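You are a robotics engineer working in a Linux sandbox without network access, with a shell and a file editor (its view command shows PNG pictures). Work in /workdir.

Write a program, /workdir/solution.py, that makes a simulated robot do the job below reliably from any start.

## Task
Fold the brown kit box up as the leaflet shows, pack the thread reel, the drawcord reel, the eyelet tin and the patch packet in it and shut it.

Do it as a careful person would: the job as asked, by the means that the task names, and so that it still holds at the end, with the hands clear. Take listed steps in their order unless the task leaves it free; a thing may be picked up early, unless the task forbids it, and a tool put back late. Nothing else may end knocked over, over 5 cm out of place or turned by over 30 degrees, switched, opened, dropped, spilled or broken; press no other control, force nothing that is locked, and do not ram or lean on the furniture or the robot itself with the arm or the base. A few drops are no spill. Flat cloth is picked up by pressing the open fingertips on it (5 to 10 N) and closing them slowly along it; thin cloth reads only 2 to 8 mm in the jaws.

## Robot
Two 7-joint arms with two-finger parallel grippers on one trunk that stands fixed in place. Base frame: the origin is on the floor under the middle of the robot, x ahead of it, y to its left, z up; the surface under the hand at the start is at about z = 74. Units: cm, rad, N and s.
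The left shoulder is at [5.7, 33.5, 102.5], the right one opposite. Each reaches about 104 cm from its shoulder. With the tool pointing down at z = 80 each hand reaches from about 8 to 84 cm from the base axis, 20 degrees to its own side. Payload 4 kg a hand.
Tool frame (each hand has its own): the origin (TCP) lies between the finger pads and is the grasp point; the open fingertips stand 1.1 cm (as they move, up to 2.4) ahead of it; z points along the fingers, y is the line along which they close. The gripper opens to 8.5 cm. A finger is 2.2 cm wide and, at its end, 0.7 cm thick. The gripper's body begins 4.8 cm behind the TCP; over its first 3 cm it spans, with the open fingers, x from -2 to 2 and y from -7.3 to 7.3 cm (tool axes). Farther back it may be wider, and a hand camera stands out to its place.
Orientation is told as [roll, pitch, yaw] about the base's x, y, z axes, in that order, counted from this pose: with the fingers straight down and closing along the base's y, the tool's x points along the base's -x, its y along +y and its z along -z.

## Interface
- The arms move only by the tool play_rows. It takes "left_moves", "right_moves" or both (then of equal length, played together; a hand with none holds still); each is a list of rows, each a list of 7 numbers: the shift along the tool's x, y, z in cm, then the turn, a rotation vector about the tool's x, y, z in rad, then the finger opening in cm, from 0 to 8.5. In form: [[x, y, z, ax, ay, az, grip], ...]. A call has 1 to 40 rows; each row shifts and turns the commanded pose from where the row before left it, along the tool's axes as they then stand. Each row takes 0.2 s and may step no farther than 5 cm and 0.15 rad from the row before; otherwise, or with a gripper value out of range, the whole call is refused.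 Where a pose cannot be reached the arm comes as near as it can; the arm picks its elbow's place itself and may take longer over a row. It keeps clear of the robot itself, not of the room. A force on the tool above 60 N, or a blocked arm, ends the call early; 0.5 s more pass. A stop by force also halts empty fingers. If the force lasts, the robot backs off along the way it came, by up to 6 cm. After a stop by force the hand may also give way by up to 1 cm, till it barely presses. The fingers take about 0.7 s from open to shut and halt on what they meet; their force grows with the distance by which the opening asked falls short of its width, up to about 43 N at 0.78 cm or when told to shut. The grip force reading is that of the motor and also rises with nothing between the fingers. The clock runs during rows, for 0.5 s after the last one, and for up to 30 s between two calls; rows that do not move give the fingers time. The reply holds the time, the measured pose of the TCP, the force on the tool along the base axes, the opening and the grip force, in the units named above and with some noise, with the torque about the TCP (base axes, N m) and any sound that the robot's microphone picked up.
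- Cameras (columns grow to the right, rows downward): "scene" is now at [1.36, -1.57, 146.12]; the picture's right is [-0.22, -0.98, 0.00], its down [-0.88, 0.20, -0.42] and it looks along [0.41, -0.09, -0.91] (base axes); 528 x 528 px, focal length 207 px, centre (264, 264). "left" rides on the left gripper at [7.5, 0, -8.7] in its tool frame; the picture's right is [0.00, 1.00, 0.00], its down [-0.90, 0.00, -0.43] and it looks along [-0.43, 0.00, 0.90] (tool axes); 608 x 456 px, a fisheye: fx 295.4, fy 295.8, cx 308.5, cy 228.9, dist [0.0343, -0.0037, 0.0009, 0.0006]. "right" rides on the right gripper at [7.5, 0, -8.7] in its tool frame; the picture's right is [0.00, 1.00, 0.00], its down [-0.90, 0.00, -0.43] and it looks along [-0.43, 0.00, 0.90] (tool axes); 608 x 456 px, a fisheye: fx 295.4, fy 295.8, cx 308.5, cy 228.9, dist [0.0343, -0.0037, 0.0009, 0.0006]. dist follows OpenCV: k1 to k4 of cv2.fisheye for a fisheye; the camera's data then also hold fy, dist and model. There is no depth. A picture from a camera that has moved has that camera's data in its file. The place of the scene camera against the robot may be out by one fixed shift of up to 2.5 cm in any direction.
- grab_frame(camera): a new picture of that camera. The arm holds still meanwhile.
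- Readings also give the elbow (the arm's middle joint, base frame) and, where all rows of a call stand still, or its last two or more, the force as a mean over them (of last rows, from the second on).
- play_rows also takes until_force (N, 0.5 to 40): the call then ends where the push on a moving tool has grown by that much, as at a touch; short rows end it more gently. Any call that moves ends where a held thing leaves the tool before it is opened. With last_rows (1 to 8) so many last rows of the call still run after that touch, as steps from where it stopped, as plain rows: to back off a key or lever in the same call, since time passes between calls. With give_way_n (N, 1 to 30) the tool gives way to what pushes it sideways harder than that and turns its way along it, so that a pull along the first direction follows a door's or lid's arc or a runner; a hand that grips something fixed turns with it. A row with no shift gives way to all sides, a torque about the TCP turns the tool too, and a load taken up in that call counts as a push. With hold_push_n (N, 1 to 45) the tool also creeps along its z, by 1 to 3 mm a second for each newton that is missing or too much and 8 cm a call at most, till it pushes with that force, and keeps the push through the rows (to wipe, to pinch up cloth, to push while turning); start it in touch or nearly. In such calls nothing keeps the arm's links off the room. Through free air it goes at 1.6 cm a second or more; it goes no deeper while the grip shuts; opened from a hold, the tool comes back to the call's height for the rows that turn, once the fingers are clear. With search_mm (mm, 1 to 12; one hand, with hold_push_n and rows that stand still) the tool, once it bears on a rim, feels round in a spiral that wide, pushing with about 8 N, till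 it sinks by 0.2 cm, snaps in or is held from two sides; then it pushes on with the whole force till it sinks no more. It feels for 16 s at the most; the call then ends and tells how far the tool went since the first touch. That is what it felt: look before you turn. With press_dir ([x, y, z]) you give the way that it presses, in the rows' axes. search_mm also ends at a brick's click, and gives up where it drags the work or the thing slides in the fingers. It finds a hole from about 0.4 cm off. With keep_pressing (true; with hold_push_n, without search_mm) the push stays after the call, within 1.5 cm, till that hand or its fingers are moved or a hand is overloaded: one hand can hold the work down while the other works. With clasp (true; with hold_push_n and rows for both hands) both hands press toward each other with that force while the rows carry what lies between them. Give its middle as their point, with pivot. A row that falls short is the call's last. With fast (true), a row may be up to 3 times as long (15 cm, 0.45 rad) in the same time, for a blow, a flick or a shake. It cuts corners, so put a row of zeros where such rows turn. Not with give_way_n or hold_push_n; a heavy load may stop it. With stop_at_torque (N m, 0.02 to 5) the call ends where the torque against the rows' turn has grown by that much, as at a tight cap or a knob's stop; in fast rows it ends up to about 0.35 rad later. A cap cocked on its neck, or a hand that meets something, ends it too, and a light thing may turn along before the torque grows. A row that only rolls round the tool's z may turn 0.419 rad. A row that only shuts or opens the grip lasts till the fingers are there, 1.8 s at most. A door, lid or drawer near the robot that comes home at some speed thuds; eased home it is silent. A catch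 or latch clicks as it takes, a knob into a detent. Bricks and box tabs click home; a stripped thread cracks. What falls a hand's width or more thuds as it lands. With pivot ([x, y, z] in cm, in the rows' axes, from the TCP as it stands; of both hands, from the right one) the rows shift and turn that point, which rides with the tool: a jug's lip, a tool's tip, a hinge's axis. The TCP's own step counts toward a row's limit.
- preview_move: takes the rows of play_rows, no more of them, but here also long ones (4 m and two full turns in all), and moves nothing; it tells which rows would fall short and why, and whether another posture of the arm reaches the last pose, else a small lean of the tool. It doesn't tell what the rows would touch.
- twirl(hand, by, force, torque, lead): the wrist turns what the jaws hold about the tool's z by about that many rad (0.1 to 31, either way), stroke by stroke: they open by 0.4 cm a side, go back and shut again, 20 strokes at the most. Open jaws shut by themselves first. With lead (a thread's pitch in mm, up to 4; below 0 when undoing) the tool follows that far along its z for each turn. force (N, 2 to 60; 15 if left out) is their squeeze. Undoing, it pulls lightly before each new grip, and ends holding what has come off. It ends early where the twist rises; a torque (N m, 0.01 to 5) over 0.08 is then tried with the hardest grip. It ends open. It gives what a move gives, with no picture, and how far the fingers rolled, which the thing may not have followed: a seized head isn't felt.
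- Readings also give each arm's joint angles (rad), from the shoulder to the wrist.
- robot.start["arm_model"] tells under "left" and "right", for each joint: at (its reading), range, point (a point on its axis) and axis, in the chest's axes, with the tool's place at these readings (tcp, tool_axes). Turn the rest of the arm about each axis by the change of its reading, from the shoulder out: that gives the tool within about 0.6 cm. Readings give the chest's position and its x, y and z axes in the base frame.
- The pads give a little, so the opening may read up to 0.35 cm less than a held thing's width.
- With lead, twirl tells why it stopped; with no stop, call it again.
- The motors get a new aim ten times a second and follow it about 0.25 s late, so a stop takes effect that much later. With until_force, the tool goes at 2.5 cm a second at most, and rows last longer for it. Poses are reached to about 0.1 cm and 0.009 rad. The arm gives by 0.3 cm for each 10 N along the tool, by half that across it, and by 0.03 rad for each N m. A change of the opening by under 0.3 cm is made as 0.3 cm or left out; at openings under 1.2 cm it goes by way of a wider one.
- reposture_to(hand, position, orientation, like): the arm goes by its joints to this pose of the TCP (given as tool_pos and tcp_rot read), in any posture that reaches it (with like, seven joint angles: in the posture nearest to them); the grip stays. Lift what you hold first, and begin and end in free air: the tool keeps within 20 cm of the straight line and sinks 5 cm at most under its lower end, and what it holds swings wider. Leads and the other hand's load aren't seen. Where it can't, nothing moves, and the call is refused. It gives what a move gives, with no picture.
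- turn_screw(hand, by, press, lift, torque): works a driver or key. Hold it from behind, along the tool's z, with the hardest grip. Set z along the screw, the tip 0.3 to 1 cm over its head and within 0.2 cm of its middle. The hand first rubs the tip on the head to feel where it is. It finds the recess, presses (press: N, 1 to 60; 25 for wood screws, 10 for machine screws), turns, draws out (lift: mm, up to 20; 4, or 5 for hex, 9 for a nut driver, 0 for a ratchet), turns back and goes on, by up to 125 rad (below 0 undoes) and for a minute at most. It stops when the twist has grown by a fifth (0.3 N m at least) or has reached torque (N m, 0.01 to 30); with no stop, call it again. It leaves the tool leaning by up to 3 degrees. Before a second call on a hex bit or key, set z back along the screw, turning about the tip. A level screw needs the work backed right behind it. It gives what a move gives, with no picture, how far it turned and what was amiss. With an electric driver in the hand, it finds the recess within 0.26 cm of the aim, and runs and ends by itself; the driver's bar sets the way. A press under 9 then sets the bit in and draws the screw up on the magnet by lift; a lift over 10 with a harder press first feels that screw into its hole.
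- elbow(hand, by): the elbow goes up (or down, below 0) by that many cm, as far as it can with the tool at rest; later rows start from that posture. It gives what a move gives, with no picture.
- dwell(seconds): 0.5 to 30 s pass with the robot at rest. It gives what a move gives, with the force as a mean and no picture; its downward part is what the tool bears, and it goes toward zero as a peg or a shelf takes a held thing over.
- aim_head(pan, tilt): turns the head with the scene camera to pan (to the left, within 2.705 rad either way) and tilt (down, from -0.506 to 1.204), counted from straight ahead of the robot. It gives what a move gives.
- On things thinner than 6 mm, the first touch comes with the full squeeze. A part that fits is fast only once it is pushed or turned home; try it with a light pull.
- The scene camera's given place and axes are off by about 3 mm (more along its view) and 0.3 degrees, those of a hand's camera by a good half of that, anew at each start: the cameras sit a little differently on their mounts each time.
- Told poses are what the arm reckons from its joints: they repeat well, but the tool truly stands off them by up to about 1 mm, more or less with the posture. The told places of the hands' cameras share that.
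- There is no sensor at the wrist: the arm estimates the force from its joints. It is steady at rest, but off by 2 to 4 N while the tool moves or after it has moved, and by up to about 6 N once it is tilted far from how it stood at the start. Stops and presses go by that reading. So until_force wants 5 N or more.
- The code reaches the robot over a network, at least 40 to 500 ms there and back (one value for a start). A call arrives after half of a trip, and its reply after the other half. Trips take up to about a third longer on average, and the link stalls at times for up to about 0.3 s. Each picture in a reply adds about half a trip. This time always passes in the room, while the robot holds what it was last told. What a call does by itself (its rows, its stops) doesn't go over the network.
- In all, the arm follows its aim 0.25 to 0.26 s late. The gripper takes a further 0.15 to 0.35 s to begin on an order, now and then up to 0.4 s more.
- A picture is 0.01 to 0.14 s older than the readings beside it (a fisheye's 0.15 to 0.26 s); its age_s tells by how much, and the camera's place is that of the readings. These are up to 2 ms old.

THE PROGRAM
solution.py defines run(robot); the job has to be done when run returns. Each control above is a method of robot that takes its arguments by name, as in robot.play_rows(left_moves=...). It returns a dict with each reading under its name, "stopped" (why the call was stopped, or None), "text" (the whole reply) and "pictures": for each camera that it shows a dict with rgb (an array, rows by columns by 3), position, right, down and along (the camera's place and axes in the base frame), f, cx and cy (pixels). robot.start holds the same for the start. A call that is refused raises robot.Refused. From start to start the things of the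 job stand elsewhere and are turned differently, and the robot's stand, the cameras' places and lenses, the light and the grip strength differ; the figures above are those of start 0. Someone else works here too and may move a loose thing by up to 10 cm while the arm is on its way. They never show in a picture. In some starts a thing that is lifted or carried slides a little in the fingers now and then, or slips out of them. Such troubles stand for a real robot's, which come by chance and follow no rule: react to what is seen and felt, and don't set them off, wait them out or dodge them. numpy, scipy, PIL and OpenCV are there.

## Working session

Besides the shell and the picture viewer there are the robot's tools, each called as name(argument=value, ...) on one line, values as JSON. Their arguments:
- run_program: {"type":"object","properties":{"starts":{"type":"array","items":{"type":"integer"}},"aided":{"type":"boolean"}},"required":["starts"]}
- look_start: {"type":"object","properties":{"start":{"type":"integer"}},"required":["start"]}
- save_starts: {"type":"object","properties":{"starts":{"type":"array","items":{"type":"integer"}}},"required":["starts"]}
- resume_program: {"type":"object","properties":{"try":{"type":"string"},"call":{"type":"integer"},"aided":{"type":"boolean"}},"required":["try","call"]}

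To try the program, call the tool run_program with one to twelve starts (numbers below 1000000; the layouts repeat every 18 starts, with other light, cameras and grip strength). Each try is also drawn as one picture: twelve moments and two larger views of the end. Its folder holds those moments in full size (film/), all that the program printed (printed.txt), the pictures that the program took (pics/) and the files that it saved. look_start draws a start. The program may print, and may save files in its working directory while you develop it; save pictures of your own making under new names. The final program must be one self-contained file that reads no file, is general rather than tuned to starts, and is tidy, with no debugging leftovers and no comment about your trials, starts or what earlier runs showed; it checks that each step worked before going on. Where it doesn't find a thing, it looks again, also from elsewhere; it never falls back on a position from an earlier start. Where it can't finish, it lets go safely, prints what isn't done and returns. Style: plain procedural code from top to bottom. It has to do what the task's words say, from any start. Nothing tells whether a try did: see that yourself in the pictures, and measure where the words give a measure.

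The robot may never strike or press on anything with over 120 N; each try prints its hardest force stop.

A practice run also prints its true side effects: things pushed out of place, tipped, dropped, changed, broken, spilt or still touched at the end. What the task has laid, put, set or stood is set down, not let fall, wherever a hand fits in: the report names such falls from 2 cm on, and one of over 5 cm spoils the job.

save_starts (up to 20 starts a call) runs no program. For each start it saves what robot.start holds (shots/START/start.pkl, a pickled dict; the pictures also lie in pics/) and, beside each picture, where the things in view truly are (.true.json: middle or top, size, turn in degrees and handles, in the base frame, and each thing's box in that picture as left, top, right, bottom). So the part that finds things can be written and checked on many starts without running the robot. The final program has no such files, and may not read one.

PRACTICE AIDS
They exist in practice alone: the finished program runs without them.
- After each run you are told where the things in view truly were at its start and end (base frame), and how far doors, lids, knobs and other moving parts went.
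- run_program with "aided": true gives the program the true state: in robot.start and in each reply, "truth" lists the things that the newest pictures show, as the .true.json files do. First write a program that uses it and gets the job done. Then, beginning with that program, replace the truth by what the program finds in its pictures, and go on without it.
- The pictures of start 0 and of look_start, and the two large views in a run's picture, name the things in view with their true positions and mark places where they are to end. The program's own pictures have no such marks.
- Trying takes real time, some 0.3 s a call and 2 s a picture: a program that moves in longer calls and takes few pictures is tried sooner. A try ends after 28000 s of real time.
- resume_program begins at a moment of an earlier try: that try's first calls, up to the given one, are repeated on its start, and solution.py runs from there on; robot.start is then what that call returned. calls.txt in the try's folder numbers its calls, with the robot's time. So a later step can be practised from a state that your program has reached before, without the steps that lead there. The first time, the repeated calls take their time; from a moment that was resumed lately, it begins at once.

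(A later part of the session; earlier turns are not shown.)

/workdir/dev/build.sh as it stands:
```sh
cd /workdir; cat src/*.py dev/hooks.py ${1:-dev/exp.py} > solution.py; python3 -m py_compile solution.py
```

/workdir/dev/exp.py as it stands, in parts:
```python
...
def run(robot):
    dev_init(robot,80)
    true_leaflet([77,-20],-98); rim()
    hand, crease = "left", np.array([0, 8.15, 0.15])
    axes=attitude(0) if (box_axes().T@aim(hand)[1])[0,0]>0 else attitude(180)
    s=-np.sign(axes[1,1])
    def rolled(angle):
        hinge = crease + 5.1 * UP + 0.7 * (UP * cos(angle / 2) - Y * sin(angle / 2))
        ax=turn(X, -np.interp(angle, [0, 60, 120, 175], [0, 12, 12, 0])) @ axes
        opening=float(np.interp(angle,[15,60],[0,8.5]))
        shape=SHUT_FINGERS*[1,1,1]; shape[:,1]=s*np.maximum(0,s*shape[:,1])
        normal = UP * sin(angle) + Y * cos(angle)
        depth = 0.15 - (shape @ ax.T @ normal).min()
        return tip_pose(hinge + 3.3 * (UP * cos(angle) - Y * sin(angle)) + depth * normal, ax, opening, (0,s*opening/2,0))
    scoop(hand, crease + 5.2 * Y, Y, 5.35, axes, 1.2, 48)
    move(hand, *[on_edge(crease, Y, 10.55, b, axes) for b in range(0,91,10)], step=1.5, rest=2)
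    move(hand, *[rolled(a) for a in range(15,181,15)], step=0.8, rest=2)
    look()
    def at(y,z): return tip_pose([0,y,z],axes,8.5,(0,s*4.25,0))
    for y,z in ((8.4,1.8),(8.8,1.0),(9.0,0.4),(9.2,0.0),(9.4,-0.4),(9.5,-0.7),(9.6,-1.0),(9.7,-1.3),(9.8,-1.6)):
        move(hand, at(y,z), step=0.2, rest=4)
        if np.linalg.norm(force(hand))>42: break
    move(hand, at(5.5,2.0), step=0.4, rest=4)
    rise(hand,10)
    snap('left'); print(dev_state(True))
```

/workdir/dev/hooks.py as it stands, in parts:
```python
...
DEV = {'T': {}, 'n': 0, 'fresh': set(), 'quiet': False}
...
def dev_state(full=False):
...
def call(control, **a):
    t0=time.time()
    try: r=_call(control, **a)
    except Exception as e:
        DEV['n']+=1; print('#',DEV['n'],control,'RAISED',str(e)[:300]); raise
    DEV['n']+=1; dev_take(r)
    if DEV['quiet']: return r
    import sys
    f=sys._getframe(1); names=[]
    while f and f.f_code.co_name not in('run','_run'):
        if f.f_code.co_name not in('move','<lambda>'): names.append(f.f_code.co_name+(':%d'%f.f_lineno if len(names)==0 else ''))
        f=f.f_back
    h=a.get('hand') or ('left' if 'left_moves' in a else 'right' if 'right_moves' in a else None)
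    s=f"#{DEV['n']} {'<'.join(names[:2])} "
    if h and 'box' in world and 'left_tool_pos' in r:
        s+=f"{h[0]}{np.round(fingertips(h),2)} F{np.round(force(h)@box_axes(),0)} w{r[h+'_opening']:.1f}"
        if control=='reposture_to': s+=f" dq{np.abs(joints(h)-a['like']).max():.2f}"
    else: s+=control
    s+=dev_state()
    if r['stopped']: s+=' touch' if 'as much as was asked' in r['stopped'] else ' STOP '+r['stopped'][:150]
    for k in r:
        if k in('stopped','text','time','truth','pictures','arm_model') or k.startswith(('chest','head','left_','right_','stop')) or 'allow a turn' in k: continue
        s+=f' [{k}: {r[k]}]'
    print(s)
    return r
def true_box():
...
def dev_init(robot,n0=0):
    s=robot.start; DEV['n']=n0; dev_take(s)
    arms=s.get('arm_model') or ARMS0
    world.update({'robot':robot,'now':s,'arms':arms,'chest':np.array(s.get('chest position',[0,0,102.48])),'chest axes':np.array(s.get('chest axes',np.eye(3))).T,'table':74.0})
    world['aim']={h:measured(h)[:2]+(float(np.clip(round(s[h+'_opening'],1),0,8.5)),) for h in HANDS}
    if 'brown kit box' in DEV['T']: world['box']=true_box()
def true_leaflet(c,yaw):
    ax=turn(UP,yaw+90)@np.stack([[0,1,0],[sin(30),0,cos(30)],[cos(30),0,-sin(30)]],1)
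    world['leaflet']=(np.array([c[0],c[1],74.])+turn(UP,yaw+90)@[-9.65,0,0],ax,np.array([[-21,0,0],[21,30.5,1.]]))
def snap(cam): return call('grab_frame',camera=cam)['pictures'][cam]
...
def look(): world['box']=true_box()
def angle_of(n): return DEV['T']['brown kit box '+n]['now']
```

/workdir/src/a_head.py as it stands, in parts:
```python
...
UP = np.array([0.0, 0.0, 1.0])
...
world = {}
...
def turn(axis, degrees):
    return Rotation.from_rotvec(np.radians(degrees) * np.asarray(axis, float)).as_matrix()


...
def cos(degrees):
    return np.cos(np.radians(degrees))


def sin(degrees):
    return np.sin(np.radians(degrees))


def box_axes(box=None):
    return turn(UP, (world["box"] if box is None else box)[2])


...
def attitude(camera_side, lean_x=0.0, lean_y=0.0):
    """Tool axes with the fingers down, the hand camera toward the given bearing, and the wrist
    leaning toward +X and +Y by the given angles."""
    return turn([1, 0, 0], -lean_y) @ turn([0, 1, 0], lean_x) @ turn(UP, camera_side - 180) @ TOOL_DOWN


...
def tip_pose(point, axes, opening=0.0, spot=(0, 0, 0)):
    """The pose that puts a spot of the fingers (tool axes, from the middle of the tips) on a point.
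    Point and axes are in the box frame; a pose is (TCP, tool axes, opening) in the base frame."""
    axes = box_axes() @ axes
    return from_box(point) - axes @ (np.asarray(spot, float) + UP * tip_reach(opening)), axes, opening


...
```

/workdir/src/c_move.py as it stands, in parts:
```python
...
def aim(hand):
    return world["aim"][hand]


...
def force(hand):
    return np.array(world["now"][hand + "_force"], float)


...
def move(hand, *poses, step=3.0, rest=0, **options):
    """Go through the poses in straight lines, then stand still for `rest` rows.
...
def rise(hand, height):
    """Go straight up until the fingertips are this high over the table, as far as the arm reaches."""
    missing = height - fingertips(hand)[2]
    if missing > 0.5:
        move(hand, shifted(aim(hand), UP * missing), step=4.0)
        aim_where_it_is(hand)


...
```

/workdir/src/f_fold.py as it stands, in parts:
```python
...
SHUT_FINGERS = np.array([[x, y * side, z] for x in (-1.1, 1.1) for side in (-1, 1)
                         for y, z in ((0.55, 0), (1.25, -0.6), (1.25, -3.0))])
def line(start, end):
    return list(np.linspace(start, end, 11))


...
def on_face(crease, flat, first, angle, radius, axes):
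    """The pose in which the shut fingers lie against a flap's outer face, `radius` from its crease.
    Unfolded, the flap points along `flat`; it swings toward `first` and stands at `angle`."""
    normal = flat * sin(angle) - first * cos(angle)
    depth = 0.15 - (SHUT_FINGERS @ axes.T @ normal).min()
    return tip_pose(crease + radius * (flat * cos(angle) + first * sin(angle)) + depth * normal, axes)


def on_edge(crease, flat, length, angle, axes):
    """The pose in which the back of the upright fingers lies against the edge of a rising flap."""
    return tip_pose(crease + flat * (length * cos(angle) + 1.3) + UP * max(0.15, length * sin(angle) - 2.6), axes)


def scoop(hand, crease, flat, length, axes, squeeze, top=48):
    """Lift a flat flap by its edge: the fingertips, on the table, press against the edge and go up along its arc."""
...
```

resume_program(try="017_start2", call=80, aided=true)

```text
start 2: the program ran to its end; ended at 298 s after 21 calls; force stops 0; side effects: kit box is still touched; picture: runs/022_start2/film.png
truly, at the start (base frame, cm): brown kit box middle [44.1, -22.2, 74.1], turned 178.0 degrees; thread reel middle [36.9, 2.9, 75.6], turned 80.0 degrees; brown kit box inside top [44.1, -22.3, 74.3], turned 178.0 degrees; drawcord reel middle [48.8, 15.1, 75.2], turned 59.0 degrees; eyelet tin middle [37.3, 10.6, 75.0], turned -76.0 degrees; patch packet middle [49.5, 2.9, 75.1], turned -96.0 degrees; red long-sleeved top middle [69.1, 29.3, 76.4], its own corners (two of the hem, then the upper outer ends) [[70.4, 38.9, 74.5], [77.9, 20.7, 74.3], [71.6, 25.0, 74.8], [63.6, 28.7, 74.3]], the middle of its top edge [75.7, 31.7, 74.1], 20% lying open; brown kit box left side middle [54.3, -22.4, 74.1],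 turned to -0.0 degrees (shut 90.0, open 0.0); brown kit box left front ear middle [54.6, -11.7, 74.1], turned to -0.0 degrees (shut 90.0, open 0.0); brown kit box front wall middle [44.4, -11.4, 74.1], turned to -0.0 degrees (shut 90.0, open 0.0); brown kit box inner wall middle [44.6, -5.7, 74.1], turned to 0.0 degrees (shut 90.0, open 0.0); brown kit box wall top middle [44.5, -8.6, 74.1], turned to -0.0 degrees (shut 90.0, open 0.0); brown kit box left back ear middle [54.0, -33.1, 74.1], turned to 0.0 degrees (shut 90.0, open 0.0); brown kit box back wall middle [43.8, -32.9, 74.1], turned to -0.0 degrees (shut 90.0, open 0.0); brown kit box right side middle [33.9, -21.9, 74.1], turned to -0.0 degrees (shut 90.0, open 0.0); brown kit box right front ear middle [34.2, -11.2, 74.1], turned to -0.0 degrees (shut 90.0, open 0.0)
truly, at the end (base frame, cm): brown kit box middle [44.9, -21.9, 74.1], turned 177.0 degrees; thread reel middle [36.9, 2.9, 75.6], turned 80.0 degrees; brown kit box inside top [44.9, -22.1, 74.3], turned 177.0 degrees; drawcord reel middle [48.8, 15.1, 75.2], turned 59.0 degrees; eyelet tin middle [37.3, 10.6, 75.0], turned -76.0 degrees; patch packet middle [49.5, 2.9, 75.1], turned -96.0 degrees; brown kit box inner wall middle [45.3, -13.1, 79.3], turned to 76.0 degrees (shut 90.0, open 0.0); brown kit box right back ear middle [39.8, -29.4, 76.6], turned to 92.9 degrees (shut 90.0, open 0.0); brown kit box left back ear middle [49.3, -29.8, 76.6], turned to 91.6 degrees (shut 90.0, open 0.0); brown kit box wall top middle [45.4, -10.6, 78.5], turned to 40.9 degrees (shut 90.0, open 0.0); brown kit box back wall middle [44.4, -32.6, 74.1], turned to 0.0 degrees (shut 90.0, open 0.0); brown kit box right side middle [37.3, -21.6, 76.7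], turned to 91.5 degrees (shut 90.0, open 0.0); brown kit box left side middle [52.5, -22.2, 76.7], turned to 91.0 degrees (shut 90.0, open 0.0); brown kit box front wall middle [45.3, -12.2, 76.2], turned to 52.2 degrees (shut 90.0, open 0.0); brown kit box left front ear middle [49.9, -14.3, 76.6], turned to 89.3 degrees (shut 90.0, open 0.0); brown kit box lid middle [44.0, -42.8, 74.2], turned to -0.0 degrees (shut 90.0, open 0.0)
truly, parts that move: brown kit box left side turns from 90 (shut) to 0 (open) degrees: -0 at the start, -0 to 91.5 on the way, 91 at the end; brown kit box left front ear turns from 90 (shut) to 0 (open) degrees: -0 at the start, -0 to 94.6 on the way, 89.3 at the end; brown kit box front wall turns from 90 (shut) to 0 (open) degrees: -0 at the start, -0 to 90.7 on the way, 52.2 at the end; brown kit box inner wall turns from 90 (shut) to 0 (open) degrees: 0 at the start, 0 to 137.5 on the way, 76 at the end; brown kit box wall top turns from 90 (shut) to 0 (open) degrees: -0 at the start, -0.4 to 71.4 on the way, 40.9 at the end; brown kit box left back ear turns from 90 (shut) to 0 (open) degrees: 0 at the start, 0 to 91.7 on the way, 91.6 at the end; brown kit box back wall turns from 90 (shut) to 0 (open) degrees: -0 at the start, -0 to -0 on the way, 0 at the end; brown kit box right side turns from 90 (shut) to 0 (open) degrees: -0 at the start, -0 to 91.9 on the way, 91.5 at the end
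#81 scoop:422 l[-0.08 19.97  0.66] F[ 0. -1. -0.] w0.0 Rs=92 Ls=91 Rfe=96 Lfe=95 Rbe=93 Lbe=92 box=[ 44.6 -22.5  74.1  -3.    0. ]
#82 scoop:423 l[-0.12 20.09 -0.03] F[ 1. -3.  3.] w0.0 touch
#83 scoop:425 l[ 0.13 19.29 -0.04] F[-1. 18. 10.] w0.0
#84 scoop:427 l[ 0.2  19.06  1.02] F[-3. 16.  2.] w0.0 WT=6 IW=6
#85 scoop:427 l[ 0.19 18.55  2.36] F[ 0. 16.  5.] w0.0 WT=14 IW=15
#86 scoop:427 l[ 0.19 17.37  3.78] F[-3. 11. 12.] w0.0 WT=10 IW=41 box=[ 44.7 -22.7  74.1  -3.    0. ]
#87 scoop:428 l[ 0.19 20.15  3.99] F[-2. -2.  2.] w0.0 WT=-0 IW=16
#88  l[0.16 9.45 8.22] F[-1.  1.  2.] w0.0 FW=58 WT=14 IW=54
#89  l[ 0.07 10.73  2.22] F[  2. -14.   4.] w8.6 Rfe=90 Lfe=90 FW=91 WT=20 IW=138 box=[ 44.8 -22.5  74.1  -3.    0. ]
#90  l[-0.04 11.7   1.86] F[ -0. -16.   1.] w8.6 WT=40 IW=130 box=[ 44.8 -22.   74.1  -3.    0. ]
#91  l[ 0.   12.1   1.55] F[ -2. -12.   7.] w8.6 WT=54 IW=124
#92  l[-0.01 12.15  1.06] F[ -0. -15.   9.] w8.6 WT=58 IW=121
#93  l[ 0.01 12.14  1.01] F[ -2. -17.  13.] w8.6 WT=60 IW=120
#94  l[ 0.05 12.12  0.95] F[ -2. -18.  16.] w8.6 WT=62 IW=118
#95  l[ 0.04 12.09  0.82] F[ -3. -16.  19.] w8.6 FW=90 WT=68 IW=112
#96  l[ 0.05 12.08  0.77] F[ -3. -17.  24.] w8.6 WT=70 IW=110
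#97  l[ 0.05 12.07  0.73] F[ -3. -18.  27.] w8.6 WT=71 IW=109
#98  l[ 0.06 12.05  0.69] F[ -5. -18.  30.] w8.6 WT=71
#99  l[0.18 9.61 2.11] F[-0. -1.  1.] w8.5 Rfe=90 Lfe=90 FW=86 WT=49 IW=94
#100 rise:291 l[0.09 9.59 9.91] F[1. 0. 2.] w8.5 FW=52 WT=41 IW=76
#101 snap:592 grab_frame [taken: ]
 Rs=92 Ls=91 Rfe=89 Lfe=89 Rbe=93 Lbe=92 FW=52 WT=41 IW=76 BW=0 box=[ 44.9 -21.9  74.1  -3.    0. ]
```

```bash
cd /workdir && python - <<'E'
s=open('dev/exp.py').read()
s=s.replace("((8.4,1.8),(8.8,1.0),(9.0,0.4),(9.2,0.0),(9.4,-0.4),(9.5,-0.7),(9.6,-1.0),(9.7,-1.3),(9.8,-1.6))","((8.8,1.0),(9.4,-0.4),(9.6,-1.2),(9.3,-1.2),(9.0,-1.2),(8.7,-1.2),(8.4,-1.2),(9.4,-1.2),(10.0,-1.8),(10.2,-2.4),(10.3,-2.8),(9.8,-2.8),(9.3,-2.6))")
s=s.replace("        if np.linalg.norm(force(hand))>42: break","        print([angle_of(n) for n in ('front wall','wall top','inner wall')],DEV['T']['brown kit box inner wall']['centre'])\n        if np.linalg.norm(force(hand))>52: break")
open('dev/exp.py','w').write(s)
E
sh dev/build.sh && python -c "import solution"
```

```text
(no output)
```

resume_program(try="017_start2", call=80, aided=true)

```text
start 2: the program crashed; ended at 299 s after 20 calls; force stops 0; side effects: kit box is still touched; kit box roll is still touched; picture: runs/023_start2/film.png
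truly, at the start (base frame, cm): brown kit box middle [44.1, -22.2, 74.1], turned 178.0 degrees; thread reel middle [36.9, 2.9, 75.6], turned 80.0 degrees; brown kit box inside top [44.1, -22.3, 74.3], turned 178.0 degrees; drawcord reel middle [48.8, 15.1, 75.2], turned 59.0 degrees; eyelet tin middle [37.3, 10.6, 75.0], turned -76.0 degrees; patch packet middle [49.5, 2.9, 75.1], turned -96.0 degrees; red long-sleeved top middle [69.1, 29.3, 76.4], its own corners (two of the hem, then the upper outer ends) [[70.4, 38.9, 74.5], [77.9, 20.7, 74.3], [71.6, 25.0, 74.8], [63.6, 28.7, 74.3]], the middle of its top edge [75.7, 31.7, 74.1], 20% lying open; brown kit box left side middle [54.3, -22.4, 74.1], turned to -0.0 degrees (shut 90.0, open 0.0); brown kit box left front ear middle [54.6, -11.7, 74.1], turned to -0.0 degrees (shut 90.0, open 0.0); brown kit box front wall middle [44.4, -11.4, 74.1], turned to -0.0 degrees (shut 90.0, open 0.0); brown kit box inner wall middle [44.6, -5.7, 74.1], turned to 0.0 degrees (shut 90.0, open 0.0); brown kit box wall top middle [44.5, -8.6, 74.1], turned to -0.0 degrees (shut 90.0, open 0.0); brown kit box left back ear middle [54.0, -33.1, 74.1], turned to 0.0 degrees (shut 90.0, open 0.0); brown kit box back wall middle [43.8, -32.9, 74.1], turned to -0.0 degrees (shut 90.0, open 0.0); brown kit box right side middle [33.9, -21.9, 74.1], turned to -0.0 degrees (shut 90.0, open 0.0); brown kit box right front ear middle [34.2, -11.2, 74.1], turned to -0.0 degrees (shut 90.0, open 0.0)
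truly, at the end (base frame, cm): brown kit box middle [44.9, -21.9, 74.1], turned 178.0 degrees; thread reel middle [36.9, 2.9, 75.6], turned 80.0 degrees; brown kit box inside top [44.9, -22.1, 74.3], turned 178.0 degrees; drawcord reel middle [48.8, 15.1, 75.2], turned 59.0 degrees; eyelet tin middle [37.3, 10.6, 75.0], turned -76.0 degrees; patch packet middle [49.5, 2.9, 75.1], turned -96.0 degrees; brown kit box front wall middle [45.2, -13.8, 76.7], turned to 89.6 degrees (shut 90.0, open 0.0); brown kit box inner wall middle [45.2, -14.5, 76.9], turned to 103.6 degrees (shut 90.0, open 0.0); brown kit box wall top middle [45.2, -14.1, 79.3], turned to 75.3 degrees (shut 90.0, open 0.0); brown kit box left front ear middle [49.8, -14.3, 76.6], turned to 89.6 degrees (shut 90.0, open 0.0); brown kit box right front ear middle [40.5, -13.9, 76.6], turned to 89.6 degrees (shut 90.0, open 0.0); brown kit box right back ear middle [39.8, -29.4, 76.6], turned to 92.9 degrees (shut 90.0, open 0.0); brown kit box left back ear middle [49.3, -29.9, 76.6], turned to 91.7 degrees (shut 90.0, open 0.0); brown kit box back wall middle [44.4, -32.7, 74.2], turned to 0.0 degrees (shut 90.0, open 0.0); brown kit box right side middle [37.3, -21.6, 76.7], turned to 91.5 degrees (shut 90.0, open 0.0); brown kit box left side middle [52.5, -22.3, 76.7], turned to 91.4 degrees (shut 90.0, open 0.0)
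truly, parts that move: brown kit box left side turns from 90 (shut) to 0 (open) degrees: -0 at the start, -0 to 91.4 on the way, 91.4 at the end; brown kit box left front ear turns from 90 (shut) to 0 (open) degrees: -0 at the start, -0 to 94.6 on the way, 89.6 at the end; brown kit box front wall turns from 90 (shut) to 0 (open) degrees: -0 at the start, -0 to 90.7 on the way, 89.6 at the end; brown kit box inner wall turns from 90 (shut) to 0 (open) degrees: 0 at the start, 0 to 137.5 on the way, 103.6 at the end; brown kit box wall top turns from 90 (shut) to 0 (open) degrees: -0 at the start, -0.4 to 75.4 on the way, 75.3 at the end; brown kit box left back ear turns from 90 (shut) to 0 (open) degrees: 0 at the start, 0 to 91.7 on the way, 91.7 at the end; brown kit box back wall turns from 90 (shut) to 0 (open) degrees: -0 at the start, -0 to 0.1 on the way, 0 at the end; brown kit box right side turns from 90 (shut) to 0 (open) degrees: -0 at the start, -0 to 91.9 on the way, 91.5 at the end
2 scoop:423 l[-0.12 20.09 -0.03] F[ 1. -3.  3.] w0.0 touch
#83 scoop:425 l[ 0.13 19.29 -0.04] F[-1. 18. 10.] w0.0
#84 scoop:427 l[ 0.2  19.06  1.02] F[-3. 16.  2.] w0.0 WT=6 IW=6
#85 scoop:427 l[ 0.19 18.55  2.36] F[ 0. 16.  5.] w0.0 WT=14 IW=15
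#86 scoop:427 l[ 0.19 17.37  3.78] F[-3. 11. 12.] w0.0 WT=10 IW=41 box=[ 44.7 -22.7  74.1  -3.    0. ]
#87 scoop:428 l[ 0.19 20.15  3.99] F[-2. -2.  2.] w0.0 WT=-0 IW=16
#88  l[0.16 9.45 8.22] F[-1.  1.  2.] w0.0 FW=58 WT=14 IW=54
#89  l[ 0.07 10.73  2.22] F[  2. -14.   4.] w8.6 Rfe=90 Lfe=90 FW=91 WT=20 IW=138 box=[ 44.8 -22.5  74.1  -3.    0. ]
#90  l[-0.02 11.85  1.58] F[  0. -16.  10.] w8.6 WT=55 IW=124 box=[ 44.8 -22.2  74.1  -3.    0. ]
[90.7, 54.6, 123.7] [45.1, -14.7, 77.1]
#91  l[ 0.02 11.87  0.95] F[ -1. -18.  19.] w8.6 WT=60 IW=119
[90.5, 60.3, 119.2] [45.1, -14.7, 77.1]
#92  l[ 0.02 11.8   0.75] F[ -4. -17.  28.] w8.6 FW=90 WT=70 IW=110 box=[ 44.8 -22.2  74.1  -2.    0. ]
[90.0, 69.7, 110.3] [45.2, -14.7, 77.0]
#93  l[ 0.03 11.79  0.72] F[ -5. -14.  27.] w8.6 WT=71 IW=109
[89.9, 70.7, 109.4] [45.2, -14.7, 76.9]
#94  l[ 0.12 11.68  0.56] F[ -3. -12.  26.] w8.6
[89.9, 71.0, 109.1] [45.2, -14.6, 76.9]
#95  l[ 0.14 11.57  0.36] F[ -3. -12.  22.] w8.6
[89.9, 71.0, 109.1] [45.2, -14.6, 76.9]
#96  l[ 0.17 11.51  0.24] F[-2. -7. 23.] w8.7
[89.9, 71.0, 108.8] [45.2, -14.6, 76.9]
#97  l[ 0.14 11.62  0.28] F[  1. -25.  18.] w8.7
[89.9, 70.9, 109.1] [45.2, -14.6, 76.9]
#98  l[ 0.16 11.68  0.25] F[  1. -29.  26.] w8.7 box=[ 44.9 -22.   74.1  -2.    0. ]
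[89.8, 70.9, 108.8] [45.2, -14.5, 76.9]
#99  l[ 0.17 11.65  0.2 ] F[ -0. -29.  35.] w8.7 WT=72 IW=107
[89.7, 72.1, 107.1] [45.2, -14.5, 76.9]
#100  l[ 0.17 11.6   0.25] F[-1. -3.  4.] w8.6 WT=75 IW=104 STOP stopped in row 7 (left hand): the arm was blocked (hand on something outside); the commanded pose is now the measured one
Traceback (most recent call last):
  File "solution.py", line 618, in run
    move(hand, at(y,z), step=0.2, rest=4)
    ~~~~^^^^^^^^^^^^^^^^^^^^^^^^^^^^^^^^^
  File "solution.py", line 276, in move
    raise Failed(f"the {hand} hand was stopped: {reply['stopped']}")
<run_path>.Failed: the left hand was stopped: stopped in row 7 (left hand): the arm was blocked (hand on something outside); the commanded pose is now the measured one
```

```bash
cd /workdir && python - <<'E'
s=open('dev/exp.py').read()
s=s.replace("        move(hand, at(y,z), step=0.2, rest=4)\n","        try: move(hand, at(y,z), step=0.2, rest=4)\n        except Failed:\n            print(world['now']['text'][:1500]); break\n")
s=s.replace("print([angle_of(n) for n in ('front wall','wall top','inner wall')],DEV['T']['brown kit box inner wall']['centre'])","pass")
s=s.replace("    scoop(","    DEV['quiet']=True\n    scoop(").replace("    def at(y,z)","    DEV['quiet']=False\n    def at(y,z)")
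open('dev/exp.py','w').write(s)
E
sh dev/build.sh && python -c "import solution"
```

```text
(no output)
```

resume_program(try="017_start2", call=80, aided=true)

```text
start 2: the program ran to its end; ended at 305 s after 23 calls; force stops 0; side effects: kit box is still touched; picture: runs/024_start2/film.png
truly, at the start (base frame, cm): brown kit box middle [44.1, -22.2, 74.1], turned 178.0 degrees; thread reel middle [36.9, 2.9, 75.6], turned 80.0 degrees; brown kit box inside top [44.1, -22.3, 74.3], turned 178.0 degrees; drawcord reel middle [48.8, 15.1, 75.2], turned 59.0 degrees; eyelet tin middle [37.3, 10.6, 75.0], turned -76.0 degrees; patch packet middle [49.5, 2.9, 75.1], turned -96.0 degrees; red long-sleeved top middle [69.1, 29.3, 76.4], its own corners (two of the hem, then the upper outer ends) [[70.4, 38.9, 74.5], [77.9, 20.7, 74.3], [71.6, 25.0, 74.8], [63.6, 28.7, 74.3]], the middle of its top edge [75.7, 31.7, 74.1], 20% lying open; brown kit box left side middle [54.3, -22.4, 74.1], turned to -0.0 degrees (shut 90.0, open 0.0); brown kit box left front ear middle [54.6, -11.7, 74.1], turned to -0.0 degrees (shut 90.0, open 0.0); brown kit box front wall middle [44.4, -11.4, 74.1], turned to -0.0 degrees (shut 90.0, open 0.0); brown kit box inner wall middle [44.6, -5.7, 74.1], turned to 0.0 degrees (shut 90.0, open 0.0); brown kit box wall top middle [44.5, -8.6, 74.1], turned to -0.0 degrees (shut 90.0, open 0.0); brown kit box left back ear middle [54.0, -33.1, 74.1], turned to 0.0 degrees (shut 90.0, open 0.0); brown kit box back wall middle [43.8, -32.9, 74.1], turned to -0.0 degrees (shut 90.0, open 0.0); brown kit box right side middle [33.9, -21.9, 74.1], turned to -0.0 degrees (shut 90.0, open 0.0); brown kit box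 right front ear middle [34.2, -11.2, 74.1], turned to -0.0 degrees (shut 90.0, open 0.0)
truly, at the end (base frame, cm): brown kit box middle [44.9, -22.0, 74.1], turned 178.0 degrees; thread reel middle [36.9, 2.9, 75.6], turned 80.0 degrees; brown kit box inside top [44.9, -22.1, 74.3], turned 178.0 degrees; drawcord reel middle [48.8, 15.1, 75.2], turned 59.0 degrees; eyelet tin middle [37.3, 10.6, 75.0], turned -76.0 degrees; patch packet middle [49.5, 2.9, 75.1], turned -96.0 degrees; brown kit box inner wall middle [45.2, -13.2, 79.3], turned to 75.9 degrees (shut 90.0, open 0.0); brown kit box right back ear middle [39.8, -29.4, 76.6], turned to 92.9 degrees (shut 90.0, open 0.0); brown kit box left back ear middle [49.3, -29.9, 76.6], turned to 91.7 degrees (shut 90.0, open 0.0); brown kit box wall top middle [45.3, -10.7, 78.5], turned to 41.8 degrees (shut 90.0, open 0.0); brown kit box back wall middle [44.4, -32.7, 74.2], turned to 0.0 degrees (shut 90.0, open 0.0); brown kit box right side middle [37.3, -21.6, 76.7], turned to 91.5 degrees (shut 90.0, open 0.0); brown kit box left side middle [52.5, -22.3, 76.7], turned to 91.0 degrees (shut 90.0, open 0.0); brown kit box front wall middle [45.3, -12.2, 76.2], turned to 52.0 degrees (shut 90.0, open 0.0); brown kit box left front ear middle [49.9, -14.3, 76.6], turned to 89.2 degrees (shut 90.0, open 0.0); brown kit box lid middle [44.0, -42.9, 74.2], turned to -0.0 degrees (shut 90.0, open 0.0)
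truly, parts that move: brown kit box left side turns from 90 (shut) to 0 (open) degrees: -0 at the start, -0 to 91.4 on the way, 91 at the end; brown kit box left front ear turns from 90 (shut) to 0 (open) degrees: -0 at the start, -0 to 94.6 on the way, 89.2 at the end; brown kit box front wall turns from 90 (shut) to 0 (open) degrees: -0 at the start, -0 to 90.7 on the way, 52 at the end; brown kit box inner wall turns from 90 (shut) to 0 (open) degrees: 0 at the start, 0 to 137.5 on the way, 75.9 at the end; brown kit box wall top turns from 90 (shut) to 0 (open) degrees: -0 at the start, -0.4 to 75.4 on the way, 41.8 at the end; brown kit box left back ear turns from 90 (shut) to 0 (open) degrees: 0 at the start, 0 to 91.7 on the way, 91.7 at the end; brown kit box back wall turns from 90 (shut) to 0 (open) degrees: -0 at the start, -0 to 0.1 on the way, 0 at the end; brown kit box right side turns from 90 (shut) to 0 (open) degrees: -0 at the start, -0 to 91.9 on the way, 91.5 at the end
#90  l[-0.02 11.85  1.58] F[  0. -16.  10.] w8.6 Rs=92 Ls=91 Rfe=90 Lfe=90 Rbe=93 Lbe=92 FW=91 WT=55 IW=124 box=[ 44.8 -22.2  74.1  -3.    0. ]
#91  l[ 0.02 11.87  0.95] F[ -1. -18.  19.] w8.6 WT=60 IW=119
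#92  l[ 0.02 11.8   0.75] F[ -4. -17.  28.] w8.6 FW=90 WT=70 IW=110 box=[ 44.8 -22.2  74.1  -2.    0. ]
#93  l[ 0.03 11.79  0.72] F[ -5. -14.  27.] w8.6 WT=71 IW=109
#94  l[ 0.12 11.68  0.56] F[ -3. -12.  26.] w8.6
#95  l[ 0.14 11.57  0.36] F[ -3. -12.  22.] w8.6
#96  l[ 0.17 11.51  0.24] F[-2. -7. 23.] w8.7
#97  l[ 0.14 11.62  0.28] F[  1. -25.  18.] w8.7
#98  l[ 0.16 11.68  0.25] F[  1. -29.  26.] w8.7 box=[ 44.9 -22.   74.1  -2.    0. ]
#99  l[ 0.17 11.65  0.2 ] F[ -0. -29.  35.] w8.7 WT=72 IW=107
#100  l[ 0.17 11.6   0.25] F[-1. -3.  4.] w8.6 WT=75 IW=104 STOP stopped in row 7 (left hand): the arm was blocked (hand on something outside); the commanded pose is now the measured one
time: 298.7
left_tool_pos: [45.49, -10.83, 75.36]
left_tcp_rot: [0.045, 0.004, 3.096]
left_force: [-0.9, -2.8, 3.9]
left_mean force: [-2.56, -28.44, 40.95]
left_moment: [0.07, -0.06, 0.11]
left_opening: 8.55
left_grasp_force: 1.6
left_joint angles: [0.52, 1.051, -0.607, 1.318, 0.627, 0.925, -1.199]
left_elbow: [37.9, 15.52, 123.69]
right_tool_pos: [44.69, -25.33, 76.84]
right_tcp_rot: [-0.01, -0.452, 1.527]
right_force: [-3.9, 3.5, 38.3]
right_mean force: [-2.84, 3.99, 38.42]
right_still pressing with: 39.9
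right_moment: [-0.07, -0.01, 0.02]
right_opening: 0.0
right_grasp_force: 28.7
right_joint angles: [0.278, 0.792, 0.621, 2.098, -1.232, 0.951, -0.351]
right_elbow: [35.31, -25.4, 131.7]
left joints allow a turn about the tool's z of: [4.538, -2.967]
chest position: [-0.05, 0.05, 102.48]
chest axes: [[1.0, 0.0001, 0.0007], [-0.0001, 1.0, -0.0004], [-0.0007, 0.0004, 1.0]]
head pan, tilt: [0.094, 1.192]
stops so far: 1
stopped in row 7 (left hand): the arm was blocked (hand on something outside); the commanded pose is now the measured one
#101  l[0.05 9.79 1.92] F[ 1. -3.  1.] w8.5 FW=86 WT=51 IW=95
#102 rise:291 l[-0.03  9.85  9.83] F[ 1. -1.  1.] w8.5 Lfe=89 FW=52 WT=42 IW=76
#103 snap:592 grab_frame [taken: ]
 Rs=92 Ls=91 Rfe=89 Lfe=89 Rbe=93 Lbe=92 FW=52 WT=42 IW=76 BW=0 box=[ 44.9 -22.   74.1  -2.    0. ]
```

```bash
cd /workdir
cat > dev/exp.py <<'E'
def rim():
    world['card']=line([-7.8,-8,5.1],[-7.8,8,5.1])+line([7.8,-8,5.1],[7.8,8,5.1])+line([-7.8,7.4,5.7],[7.8,7.4,5.7])+line([-7.8,-7.4,5.7],[7.8,-7.4,5.7])
def run(robot):
    dev_init(robot,80)
    true_leaflet([77,-20],-98); rim()
    hand, crease = "left", np.array([0, 8.15, 0.15])
    axes=attitude(0) if (box_axes().T@aim(hand)[1])[0,0]>0 else attitude(180)
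    DEV['quiet']=True
    scoop(hand, crease + 5.2 * Y, Y, 5.35, axes, 1.2, 48)
    DEV['quiet']=False
    look()
    axes=attitude(90)
    move(hand, tip_pose([0,21,4],axes))
    def rolled(angle):
        hinge = crease + 5.1 * UP + 0.7 * (UP * cos(angle / 2) - Y * sin(angle / 2))
        return on_face(hinge, UP, -Y, angle, 3.2, axes)
    move(hand, *[on_edge(crease, Y, 10.55, b, axes) for b in range(0,91,10)], step=1.5, rest=2)
    for a in (15,75,135): move(hand, *[rolled(b) for b in range(a,a+46,15)], step=0.8, rest=2)
    for y,z in ((7.0,2.3),(7.8,2.2),(7.4,1.8),(7.2,1.4),(7.0,1.0),(6.8,0.6),(6.6,0.3),(6.3,0.1),(6.0,0.0),(6.5,-0.1),(7.0,-0.2)):
        move(hand, tip_pose([0,y,z],axes), step=0.2, rest=4)
        print('   ',[angle_of(n) for n in ('front wall','wall top','inner wall')])
        if np.linalg.norm(force(hand))>42: break
    move(hand, tip_pose([0,4.5,2.4],axes), step=0.4, rest=4)
    rise(hand,10)
    snap('left'); print(dev_state(True))
E
sh dev/build.sh && python -c "import solution"
```

```text
(no output)
```

resume_program(try="017_start2", call=80, aided=true)

```text
start 2: the program ran to its end; ended at 307 s after 26 calls; force stops 0; side effects: kit box is still touched; picture: runs/025_start2/film.png
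truly, at the start (base frame, cm): brown kit box middle [44.1, -22.2, 74.1], turned 178.0 degrees; thread reel middle [36.9, 2.9, 75.6], turned 80.0 degrees; brown kit box inside top [44.1, -22.3, 74.3], turned 178.0 degrees; drawcord reel middle [48.8, 15.1, 75.2], turned 59.0 degrees; eyelet tin middle [37.3, 10.6, 75.0], turned -76.0 degrees; patch packet middle [49.5, 2.9, 75.1], turned -96.0 degrees; red long-sleeved top middle [69.1, 29.3, 76.4], its own corners (two of the hem, then the upper outer ends) [[70.4, 38.9, 74.5], [77.9, 20.7, 74.3], [71.6, 25.0, 74.8], [63.6, 28.7, 74.3]], the middle of its top edge [75.7, 31.7, 74.1], 20% lying open; brown kit box left side middle [54.3, -22.4, 74.1], turned to -0.0 degrees (shut 90.0, open 0.0); brown kit box left front ear middle [54.6, -11.7, 74.1], turned to -0.0 degrees (shut 90.0, open 0.0); brown kit box front wall middle [44.4, -11.4, 74.1], turned to -0.0 degrees (shut 90.0, open 0.0); brown kit box inner wall middle [44.6, -5.7, 74.1], turned to 0.0 degrees (shut 90.0, open 0.0); brown kit box wall top middle [44.5, -8.6, 74.1], turned to -0.0 degrees (shut 90.0, open 0.0); brown kit box left back ear middle [54.0, -33.1, 74.1], turned to 0.0 degrees (shut 90.0, open 0.0); brown kit box back wall middle [43.8, -32.9, 74.1], turned to -0.0 degrees (shut 90.0, open 0.0); brown kit box right side middle [33.9, -21.9, 74.1], turned to -0.0 degrees (shut 90.0, open 0.0); brown kit box right front ear middle [34.2, -11.2, 74.1], turned to -0.0 degrees (shut 90.0, open 0.0)
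truly, at the end (base frame, cm): brown kit box middle [44.9, -22.0, 74.1], turned 178.0 degrees; thread reel middle [36.9, 2.9, 75.6], turned 80.0 degrees; brown kit box inside top [44.9, -22.2, 74.3], turned 178.0 degrees; drawcord reel middle [48.8, 15.1, 75.2], turned 59.0 degrees; eyelet tin middle [37.3, 10.6, 75.0], turned -76.0 degrees; patch packet middle [49.5, 2.9, 75.1], turned -96.0 degrees; brown kit box right back ear middle [39.9, -29.5, 76.6], turned to 92.9 degrees (shut 90.0, open 0.0); brown kit box left back ear middle [49.3, -29.9, 76.6], turned to 91.6 degrees (shut 90.0, open 0.0); brown kit box back wall middle [44.5, -32.7, 74.2], turned to 0.0 degrees (shut 90.0, open 0.0); brown kit box right side middle [37.3, -21.8, 76.7], turned to 91.7 degrees (shut 90.0, open 0.0); brown kit box inner wall middle [45.2, -12.9, 79.9], turned to 76.5 degrees (shut 90.0, open 0.0); brown kit box left side middle [52.5, -22.3, 76.7], turned to 91.0 degrees (shut 90.0, open 0.0); brown kit box wall top middle [45.2, -10.7, 78.5], turned to 26.4 degrees (shut 90.0, open 0.0); brown kit box front wall middle [45.2, -12.3, 76.2], turned to 52.2 degrees (shut 90.0, open 0.0); brown kit box lid middle [44.2, -42.9, 74.2], turned to -0.0 degrees (shut 90.0, open 0.0); brown kit box right lid wing middle [35.0, -42.9, 74.2], turned to 0.0 degrees (shut 90.0, open 0.0)
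truly, parts that move: brown kit box left side turns from 90 (shut) to 0 (open) degrees: -0 at the start, -0 to 91.4 on the way, 91 at the end; brown kit box left front ear turns from 90 (shut) to 0 (open) degrees: -0 at the start, -0 to 94.6 on the way, 89.2 at the end; brown kit box front wall turns from 90 (shut) to 0 (open) degrees: -0 at the start, -0 to 90.7 on the way, 52.2 at the end; brown kit box inner wall turns from 90 (shut) to 0 (open) degrees: 0 at the start, 0 to 138 on the way, 76.5 at the end; brown kit box wall top turns from 90 (shut) to 0 (open) degrees: -0 at the start, -0.4 to 49.7 on the way, 26.4 at the end; brown kit box left back ear turns from 90 (shut) to 0 (open) degrees: 0 at the start, 0 to 91.7 on the way, 91.6 at the end; brown kit box back wall turns from 90 (shut) to 0 (open) degrees: -0 at the start, -0 to -0 on the way, 0 at the end; brown kit box right side turns from 90 (shut) to 0 (open) degrees: -0 at the start, -0 to 91.9 on the way, 91.7 at the end
#88  l[ 0.1  20.95  4.05] F[2. 1. 3.] w0.0 Rs=92 Ls=91 Rfe=96 Lfe=95 Rbe=93 Lbe=92 IW=16 box=[ 44.7 -22.7  74.1  -3.    0. ]
#89  l[0.23 9.36 8.29] F[-1.  1.  5.] w0.0 FW=62 WT=14 IW=56
#90  l[0.18 5.38 8.14] F[-0. -4.  4.] w0.0 FW=90 WT=10 IW=50
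#91  l[0.18 4.21 4.83] F[ 1. -2.  5.] w0.0 WT=13 IW=100
#92  l[0.06 5.3  2.61] F[-0. -9.  7.] w0.0 Rfe=90 Lfe=90 WT=18 IW=138
#93  l[0.   5.9  2.45] F[  0. -15.   1.] w0.0 WT=30 IW=133 box=[ 44.8 -22.4  74.1  -2.    0. ]
    [90.7, 30.4, 133.4]
#94  l[-0.09  6.64  2.28] F[  3. -16.  -1.] w0.0 WT=44 IW=128 box=[ 44.8 -22.   74.1  -2.    0. ]
    [90.7, 44.3, 128.2]
#95  l[-0.05  6.69  2.19] F[-1. -9.  6.] w0.0 WT=48 IW=126
    [90.7, 48.5, 125.6]
#96  l[0.03 6.64 1.65] F[-2. -7.  4.] w0.0 WT=50 IW=125
    [90.6, 49.7, 124.6]
#97  l[0.07 6.59 1.16] F[-1. -6.  4.] w0.0
    [90.6, 49.5, 124.7]
#98  l[0.06 6.48 0.73] F[-1. -4.  2.] w0.0 WT=49
    [90.6, 48.8, 124.6]
#99  l[0.12 6.43 0.4 ] F[-2. -2.  4.] w0.0
    [90.6, 48.1, 124.7]
#100  l[0.17 6.22 0.24] F[ 1. -3.  3.] w0.0 WT=45
    [90.4, 44.9, 124.6]
#101  l[0.15 5.95 0.27] F[ 0. -2.  6.] w0.0 WT=42
    [90.2, 41.7, 124.7]
#102  l[0.13 6.08 0.26] F[ 1. -7.  5.] w0.0 IW=126
    [90.4, 41.6, 126.3]
#103  l[0.13 6.34 0.25] F[ 0. -9.  5.] w0.0 WT=44 IW=127
    [90.6, 43.9, 127.1]
#104  l[0.17 4.39 2.54] F[ 1. -1.  1.] w0.0 Lfe=89 FW=85 WT=35 IW=105
#105 rise:291 l[0.08 4.37 9.95] F[ 1. -2.  1.] w0.0 FW=52 WT=26 IW=76
#106 snap:592 grab_frame [taken: ]
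 Rs=92 Ls=91 Rfe=90 Lfe=89 Rbe=93 Lbe=92 FW=52 WT=26 IW=76 BW=0 box=[ 44.9 -22.   74.1  -2.    0. ]
```

```bash
cd /workdir; grep -n "fold_front" runs/016_start2/printed.txt | cut -c1-170 | head -48; grep -n "def fold_front" -A18 runs/016_start2/solution.py | grep -n "scoop\|squeezes"; grep -n "def scoop" -A14 runs/016_start2/solution.py | tail -6
```

```text
79:#74 take_places:398<fold_front r[-0.01 -1.97  1.37] F[-1.  0. -0.] w0.0
82:#77 scoop:422<fold_front l[-0.08 20.05  0.57] F[ 0. -1.  1.] w0.0
83:#78 scoop:423<fold_front l[-0.   20.06 -0.05] F[-1. -3.  1.] w0.0 touch
84:#79 scoop:425<fold_front l[ 0.05 19.33 -0.05] F[-1.  8.  6.] w0.0
85:#80 scoop:427<fold_front l[ 0.07 18.96  2.17] F[-1.  8.  4.] w0.0 FW=4 WT=8 IW=8
86:#81 scoop:427<fold_front l[ 0.07 18.03  4.45] F[1. 3. 2.] w0.0 FW=13 WT=14 IW=13
87:#82 scoop:427<fold_front l[ 0.01 16.4   6.47] F[-1. -1.  0.] w0.0 FW=1 WT=-1 IW=-0
88:#83 scoop:428<fold_front l[-0.04 20.33  6.77] F[-0. -2.  2.] w0.0
89:#84 scoop:422<fold_front l[-0.02 20.08  0.6 ] F[-1. -2.  3.] w0.0
90:#85 scoop:423<fold_front l[ 0.   20.12 -0.04] F[-1. -2.  2.] w0.0 box=[ 44.6 -22.2  74.1  -1.    0. ] touch
91:#86 scoop:425<fold_front l[ 0.13 19.31 -0.05] F[-3. 17.  8.] w0.0 box=[ 44.7 -22.2  74.1  -2.    0. ]
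92:#87 scoop:427<fold_front l[ 0.14 18.73  2.12] F[ 0. 10.  3.] w0.0 FW=3 WT=10 IW=10 box=[ 44.7 -22.4  74.1  -2.    0. ]
93:#88 scoop:427<fold_front l[ 0.16 17.63  4.45] F[1. 6. 2.] w0.0 FW=12 WT=18 IW=14 box=[ 44.7 -22.4  74.1  -1.    0. ]
94:#89 scoop:427<fold_front l[ 0.16 16.22  6.31] F[2. 3. 2.] w0.0 FW=22 WT=24
95:#90 scoop:428<fold_front l[ 0.03 20.23  6.76] F[-0. -2.  1.] w0.0 FW=4 WT=7 IW=-0
96:#91 scoop:422<fold_front l[-0.01 20.06  0.54] F[-0. -2.  3.] w0.0
97:#92 scoop:423<fold_front l[-0.05 20.01 -0.03] F[ 0. -1.  3.] w0.0 touch
98:#93 scoop:425<fold_front l[ 0.34 19.4  -0.04] F[-4. 21. 10.] w0.0 FW=-0 WT=12 IW=4 box=[ 44.9 -23.   74.1  -2.    0. ]
99:#94 scoop:427<fold_front l[ 0.35 18.09  2.3 ] F[1. 8. 4.] w0.0 WT=30 IW=14
100:#95 scoop:427<fold_front l[ 0.24 17.07  4.33] F[1. 3. 3.] w0.0 FW=14 IW=12
101:#96 scoop:427<fold_front l[ 0.08 15.76  6.27] F[1. 1. 1.] w0.0 FW=29 WT=28 IW=10
102:#97 scoop:428<fold_front l[ 0.06 20.27  6.76] F[-1. -0.  3.] w0.0 FW=8 WT=12 IW=0
103:#98 fold_front:496 l[ 0.08 18.7   2.77] F[-0.  1.  3.] w0.0 FW=13 WT=16 IW=3
104:#99 fold_front:496 l[ 0.08 14.8   6.75] F[0. 1. 2.] w0.0 FW=30 WT=35 IW=12
105:#100 fold_front:496 l[-0.    9.49  8.05] F[-1. -1.  4.] w0.0 FW=65 WT=38 IW=10
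106:#101 fold_front:498 l[0.06 8.23 9.32] F[-3.  2.  2.] w0.0 FW=76 WT=28 IW=6
107:#102 fold_front:498 l[0.05 6.98 9.05] F[ 1. -0.  2.] w0.0 FW=84
108:#103 fold_front:498 l[0.04 5.86 8.5 ] F[-1.  1.  3.] w0.0 Rfe=98 Lfe=98 FW=91
109:#104 fold_front:498 l[0.09 5.1  7.69] F[ 0. -0.  6.] w0.0 Rfe=107 Lfe=107 FW=95 WT=34 IW=8
110:#105 fold_front:498 l[0.09 4.42 6.99] F[-1.  1.  7.] w0.0 Rs=73 Rfe=114 Lfe=114 FW=96 WT=43 IW=12
111:#106 fold_front:498 l[0.06 4.14 6.53] F[ 1. -1.  9.] w0.0 Rs=74 Ls=75 Rfe=120 Lfe=120 WT=51 IW=13
112:#107 fold_front:498 l[0.08 4.04 6.28] F[-2.  3. 19.] w0.0 Rs=76 Ls=76 Rfe=124 Lfe=123 FW=97 WT=53 IW=14
113:#108 fold_front:498 l[0.09 4.   6.17] F[-4.  5. 27.] w0.0 Rs=77 Ls=77 Rfe=126 Lfe=125 WT=56 box=[ 44.9 -22.8  74.1  -2.    0. ]
114:#109 fold_front:498 l[0.08 3.99 6.03] F[-7.  6. 35.] w0.0 Rs=77 Ls=78 Rfe=127 Lfe=126 WT=56 IW=17
115:#110 fold_front:498 l[0.1  4.   5.94] F[-7.  4. 40.] w0.0 Rs=78 Ls=78 Rfe=128 Lfe=128 WT=57 IW=18
116:#111 fold_front:498 l[0.11 4.03 5.84] F[-7. -1. 46.] w0.0 Rs=79 Ls=79 Rfe=129 Lfe=129 FW=96 IW=21
117:#112 fold_front:498 l[0.11 4.11 5.91] F[-1.  1.  8.] w0.0 Rfe=126 Lfe=126 FW=95 WT=59 IW=19 STOP stopped in row 3 (left hand): the arm was blocked; the commanded pose
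124:    fold_front()
126:  File "solution.py", line 498, in fold_front
1:478:def fold_front(squeezes=(0.6, 1.0, 1.4)):
12:489-    for squeeze in squeezes:
14:491-        scoop(hand, crease, Y, 10.55, axes, squeeze, 40)
426-    arc = [at((length - squeeze) * cos(a), (length - squeeze / 2) * sin(a) + floor) for a in np.linspace(0, top, 13)[1:]]
427-    for k in range(0, 12, 4): move(hand, *arc[k:k+4], rest=2)
428-    move(hand, at(length + 1.0, length * sin(top)), step=1.5)
429-
430-
431-def hold(seconds):
```

```bash
cd /workdir && python - <<'E'
s=open('dev/hooks.py').read()
if 'sound' not in s:
    s=s.replace("    print(s)\n    return r","    for l in r.get('text','').split('\\n'):\n        if any(w in l.lower() for w in ('sound','click','heard','thud','microph')): s+=' <<'+l[:120]+'>>'\n    print(s)\n    return r")
    open('dev/hooks.py','w').write(s)
E
cat > dev/exp.py <<'E'
def rim():
    world['card']=line([-7.8,-8,5.1],[-7.8,8,5.1])+line([7.8,-8,5.1],[7.8,8,5.1])+line([-7.8,7.4,5.7],[7.8,7.4,5.7])+line([-7.8,-7.4,5.7],[7.8,-7.4,5.7])
def run(robot):
    dev_init(robot,80)
    true_leaflet([77,-20],-98); rim()
    hand, crease = "left", np.array([0, 8.15, 0.15])
    axes=attitude(0) if (box_axes().T@aim(hand)[1])[0,0]>0 else attitude(180)
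    DEV['quiet']=True
    scoop(hand, crease + 5.2 * Y, Y, 5.35, axes, 1.2, 48)
    DEV['quiet']=False
    look()
    def rolled(fw, top, inner, radius, newtons, lean):
        along=lambda a: Y*cos(a)+UP*sin(a)
        ax=turn(X,-lean)@axes
        total=fw+top+inner
        inward=along(total+90)
        shape=SHUT_FINGERS@ax.T
        reach=shape@inward
        w=np.exp((reach-reach.max())/0.05); vertex=w@shape/w.sum()*[0,1,1]
        point=crease+5.1*along(fw)+0.7*along(fw+top)+radius*along(total)-0.15*inward
        return tip_pose(point-vertex+newtons*inward/[12,12,24],ax)
    lean=turn(X,-20)@axes
    move(hand, tip_pose([0,20.5,0.8],lean))
    for y,z in ((17,0.8),(14.5,2.5),(12.5,4.0),(10.8,5.2)):
        move(hand, tip_pose([0,y,z],lean), step=0.8, rest=2)
    for top,inner,r,n,l in ((10,35,1.0,6,20),(20,35,1.0,13,20),(40,35,1.0,13,20),(60,35,1.0,13,20),(80,35,1.0,13,20),(100,35,1.0,13,20),(95,50,2.0,10,15),(90,65,3.0,10,10),(80,88,3.3,14,5),(75,100,3.3,18,0),(90,90,3.3,20,0),(90,90,3.3,28,0)):
        move(hand, rolled(90,top,inner,r,n,l), step=0.3, rest=3)
        if np.linalg.norm(force(hand))>40: break
    print('   ',[angle_of(n) for n in ('front wall','wall top','inner wall')])
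    move(hand, tip_pose([0,4.5,2.4],axes), step=0.4, rest=4)
    rise(hand,10)
    snap('left'); print(dev_state(True))
E
sh dev/build.sh && python -c "import solution"
```

```text
(no output)
```

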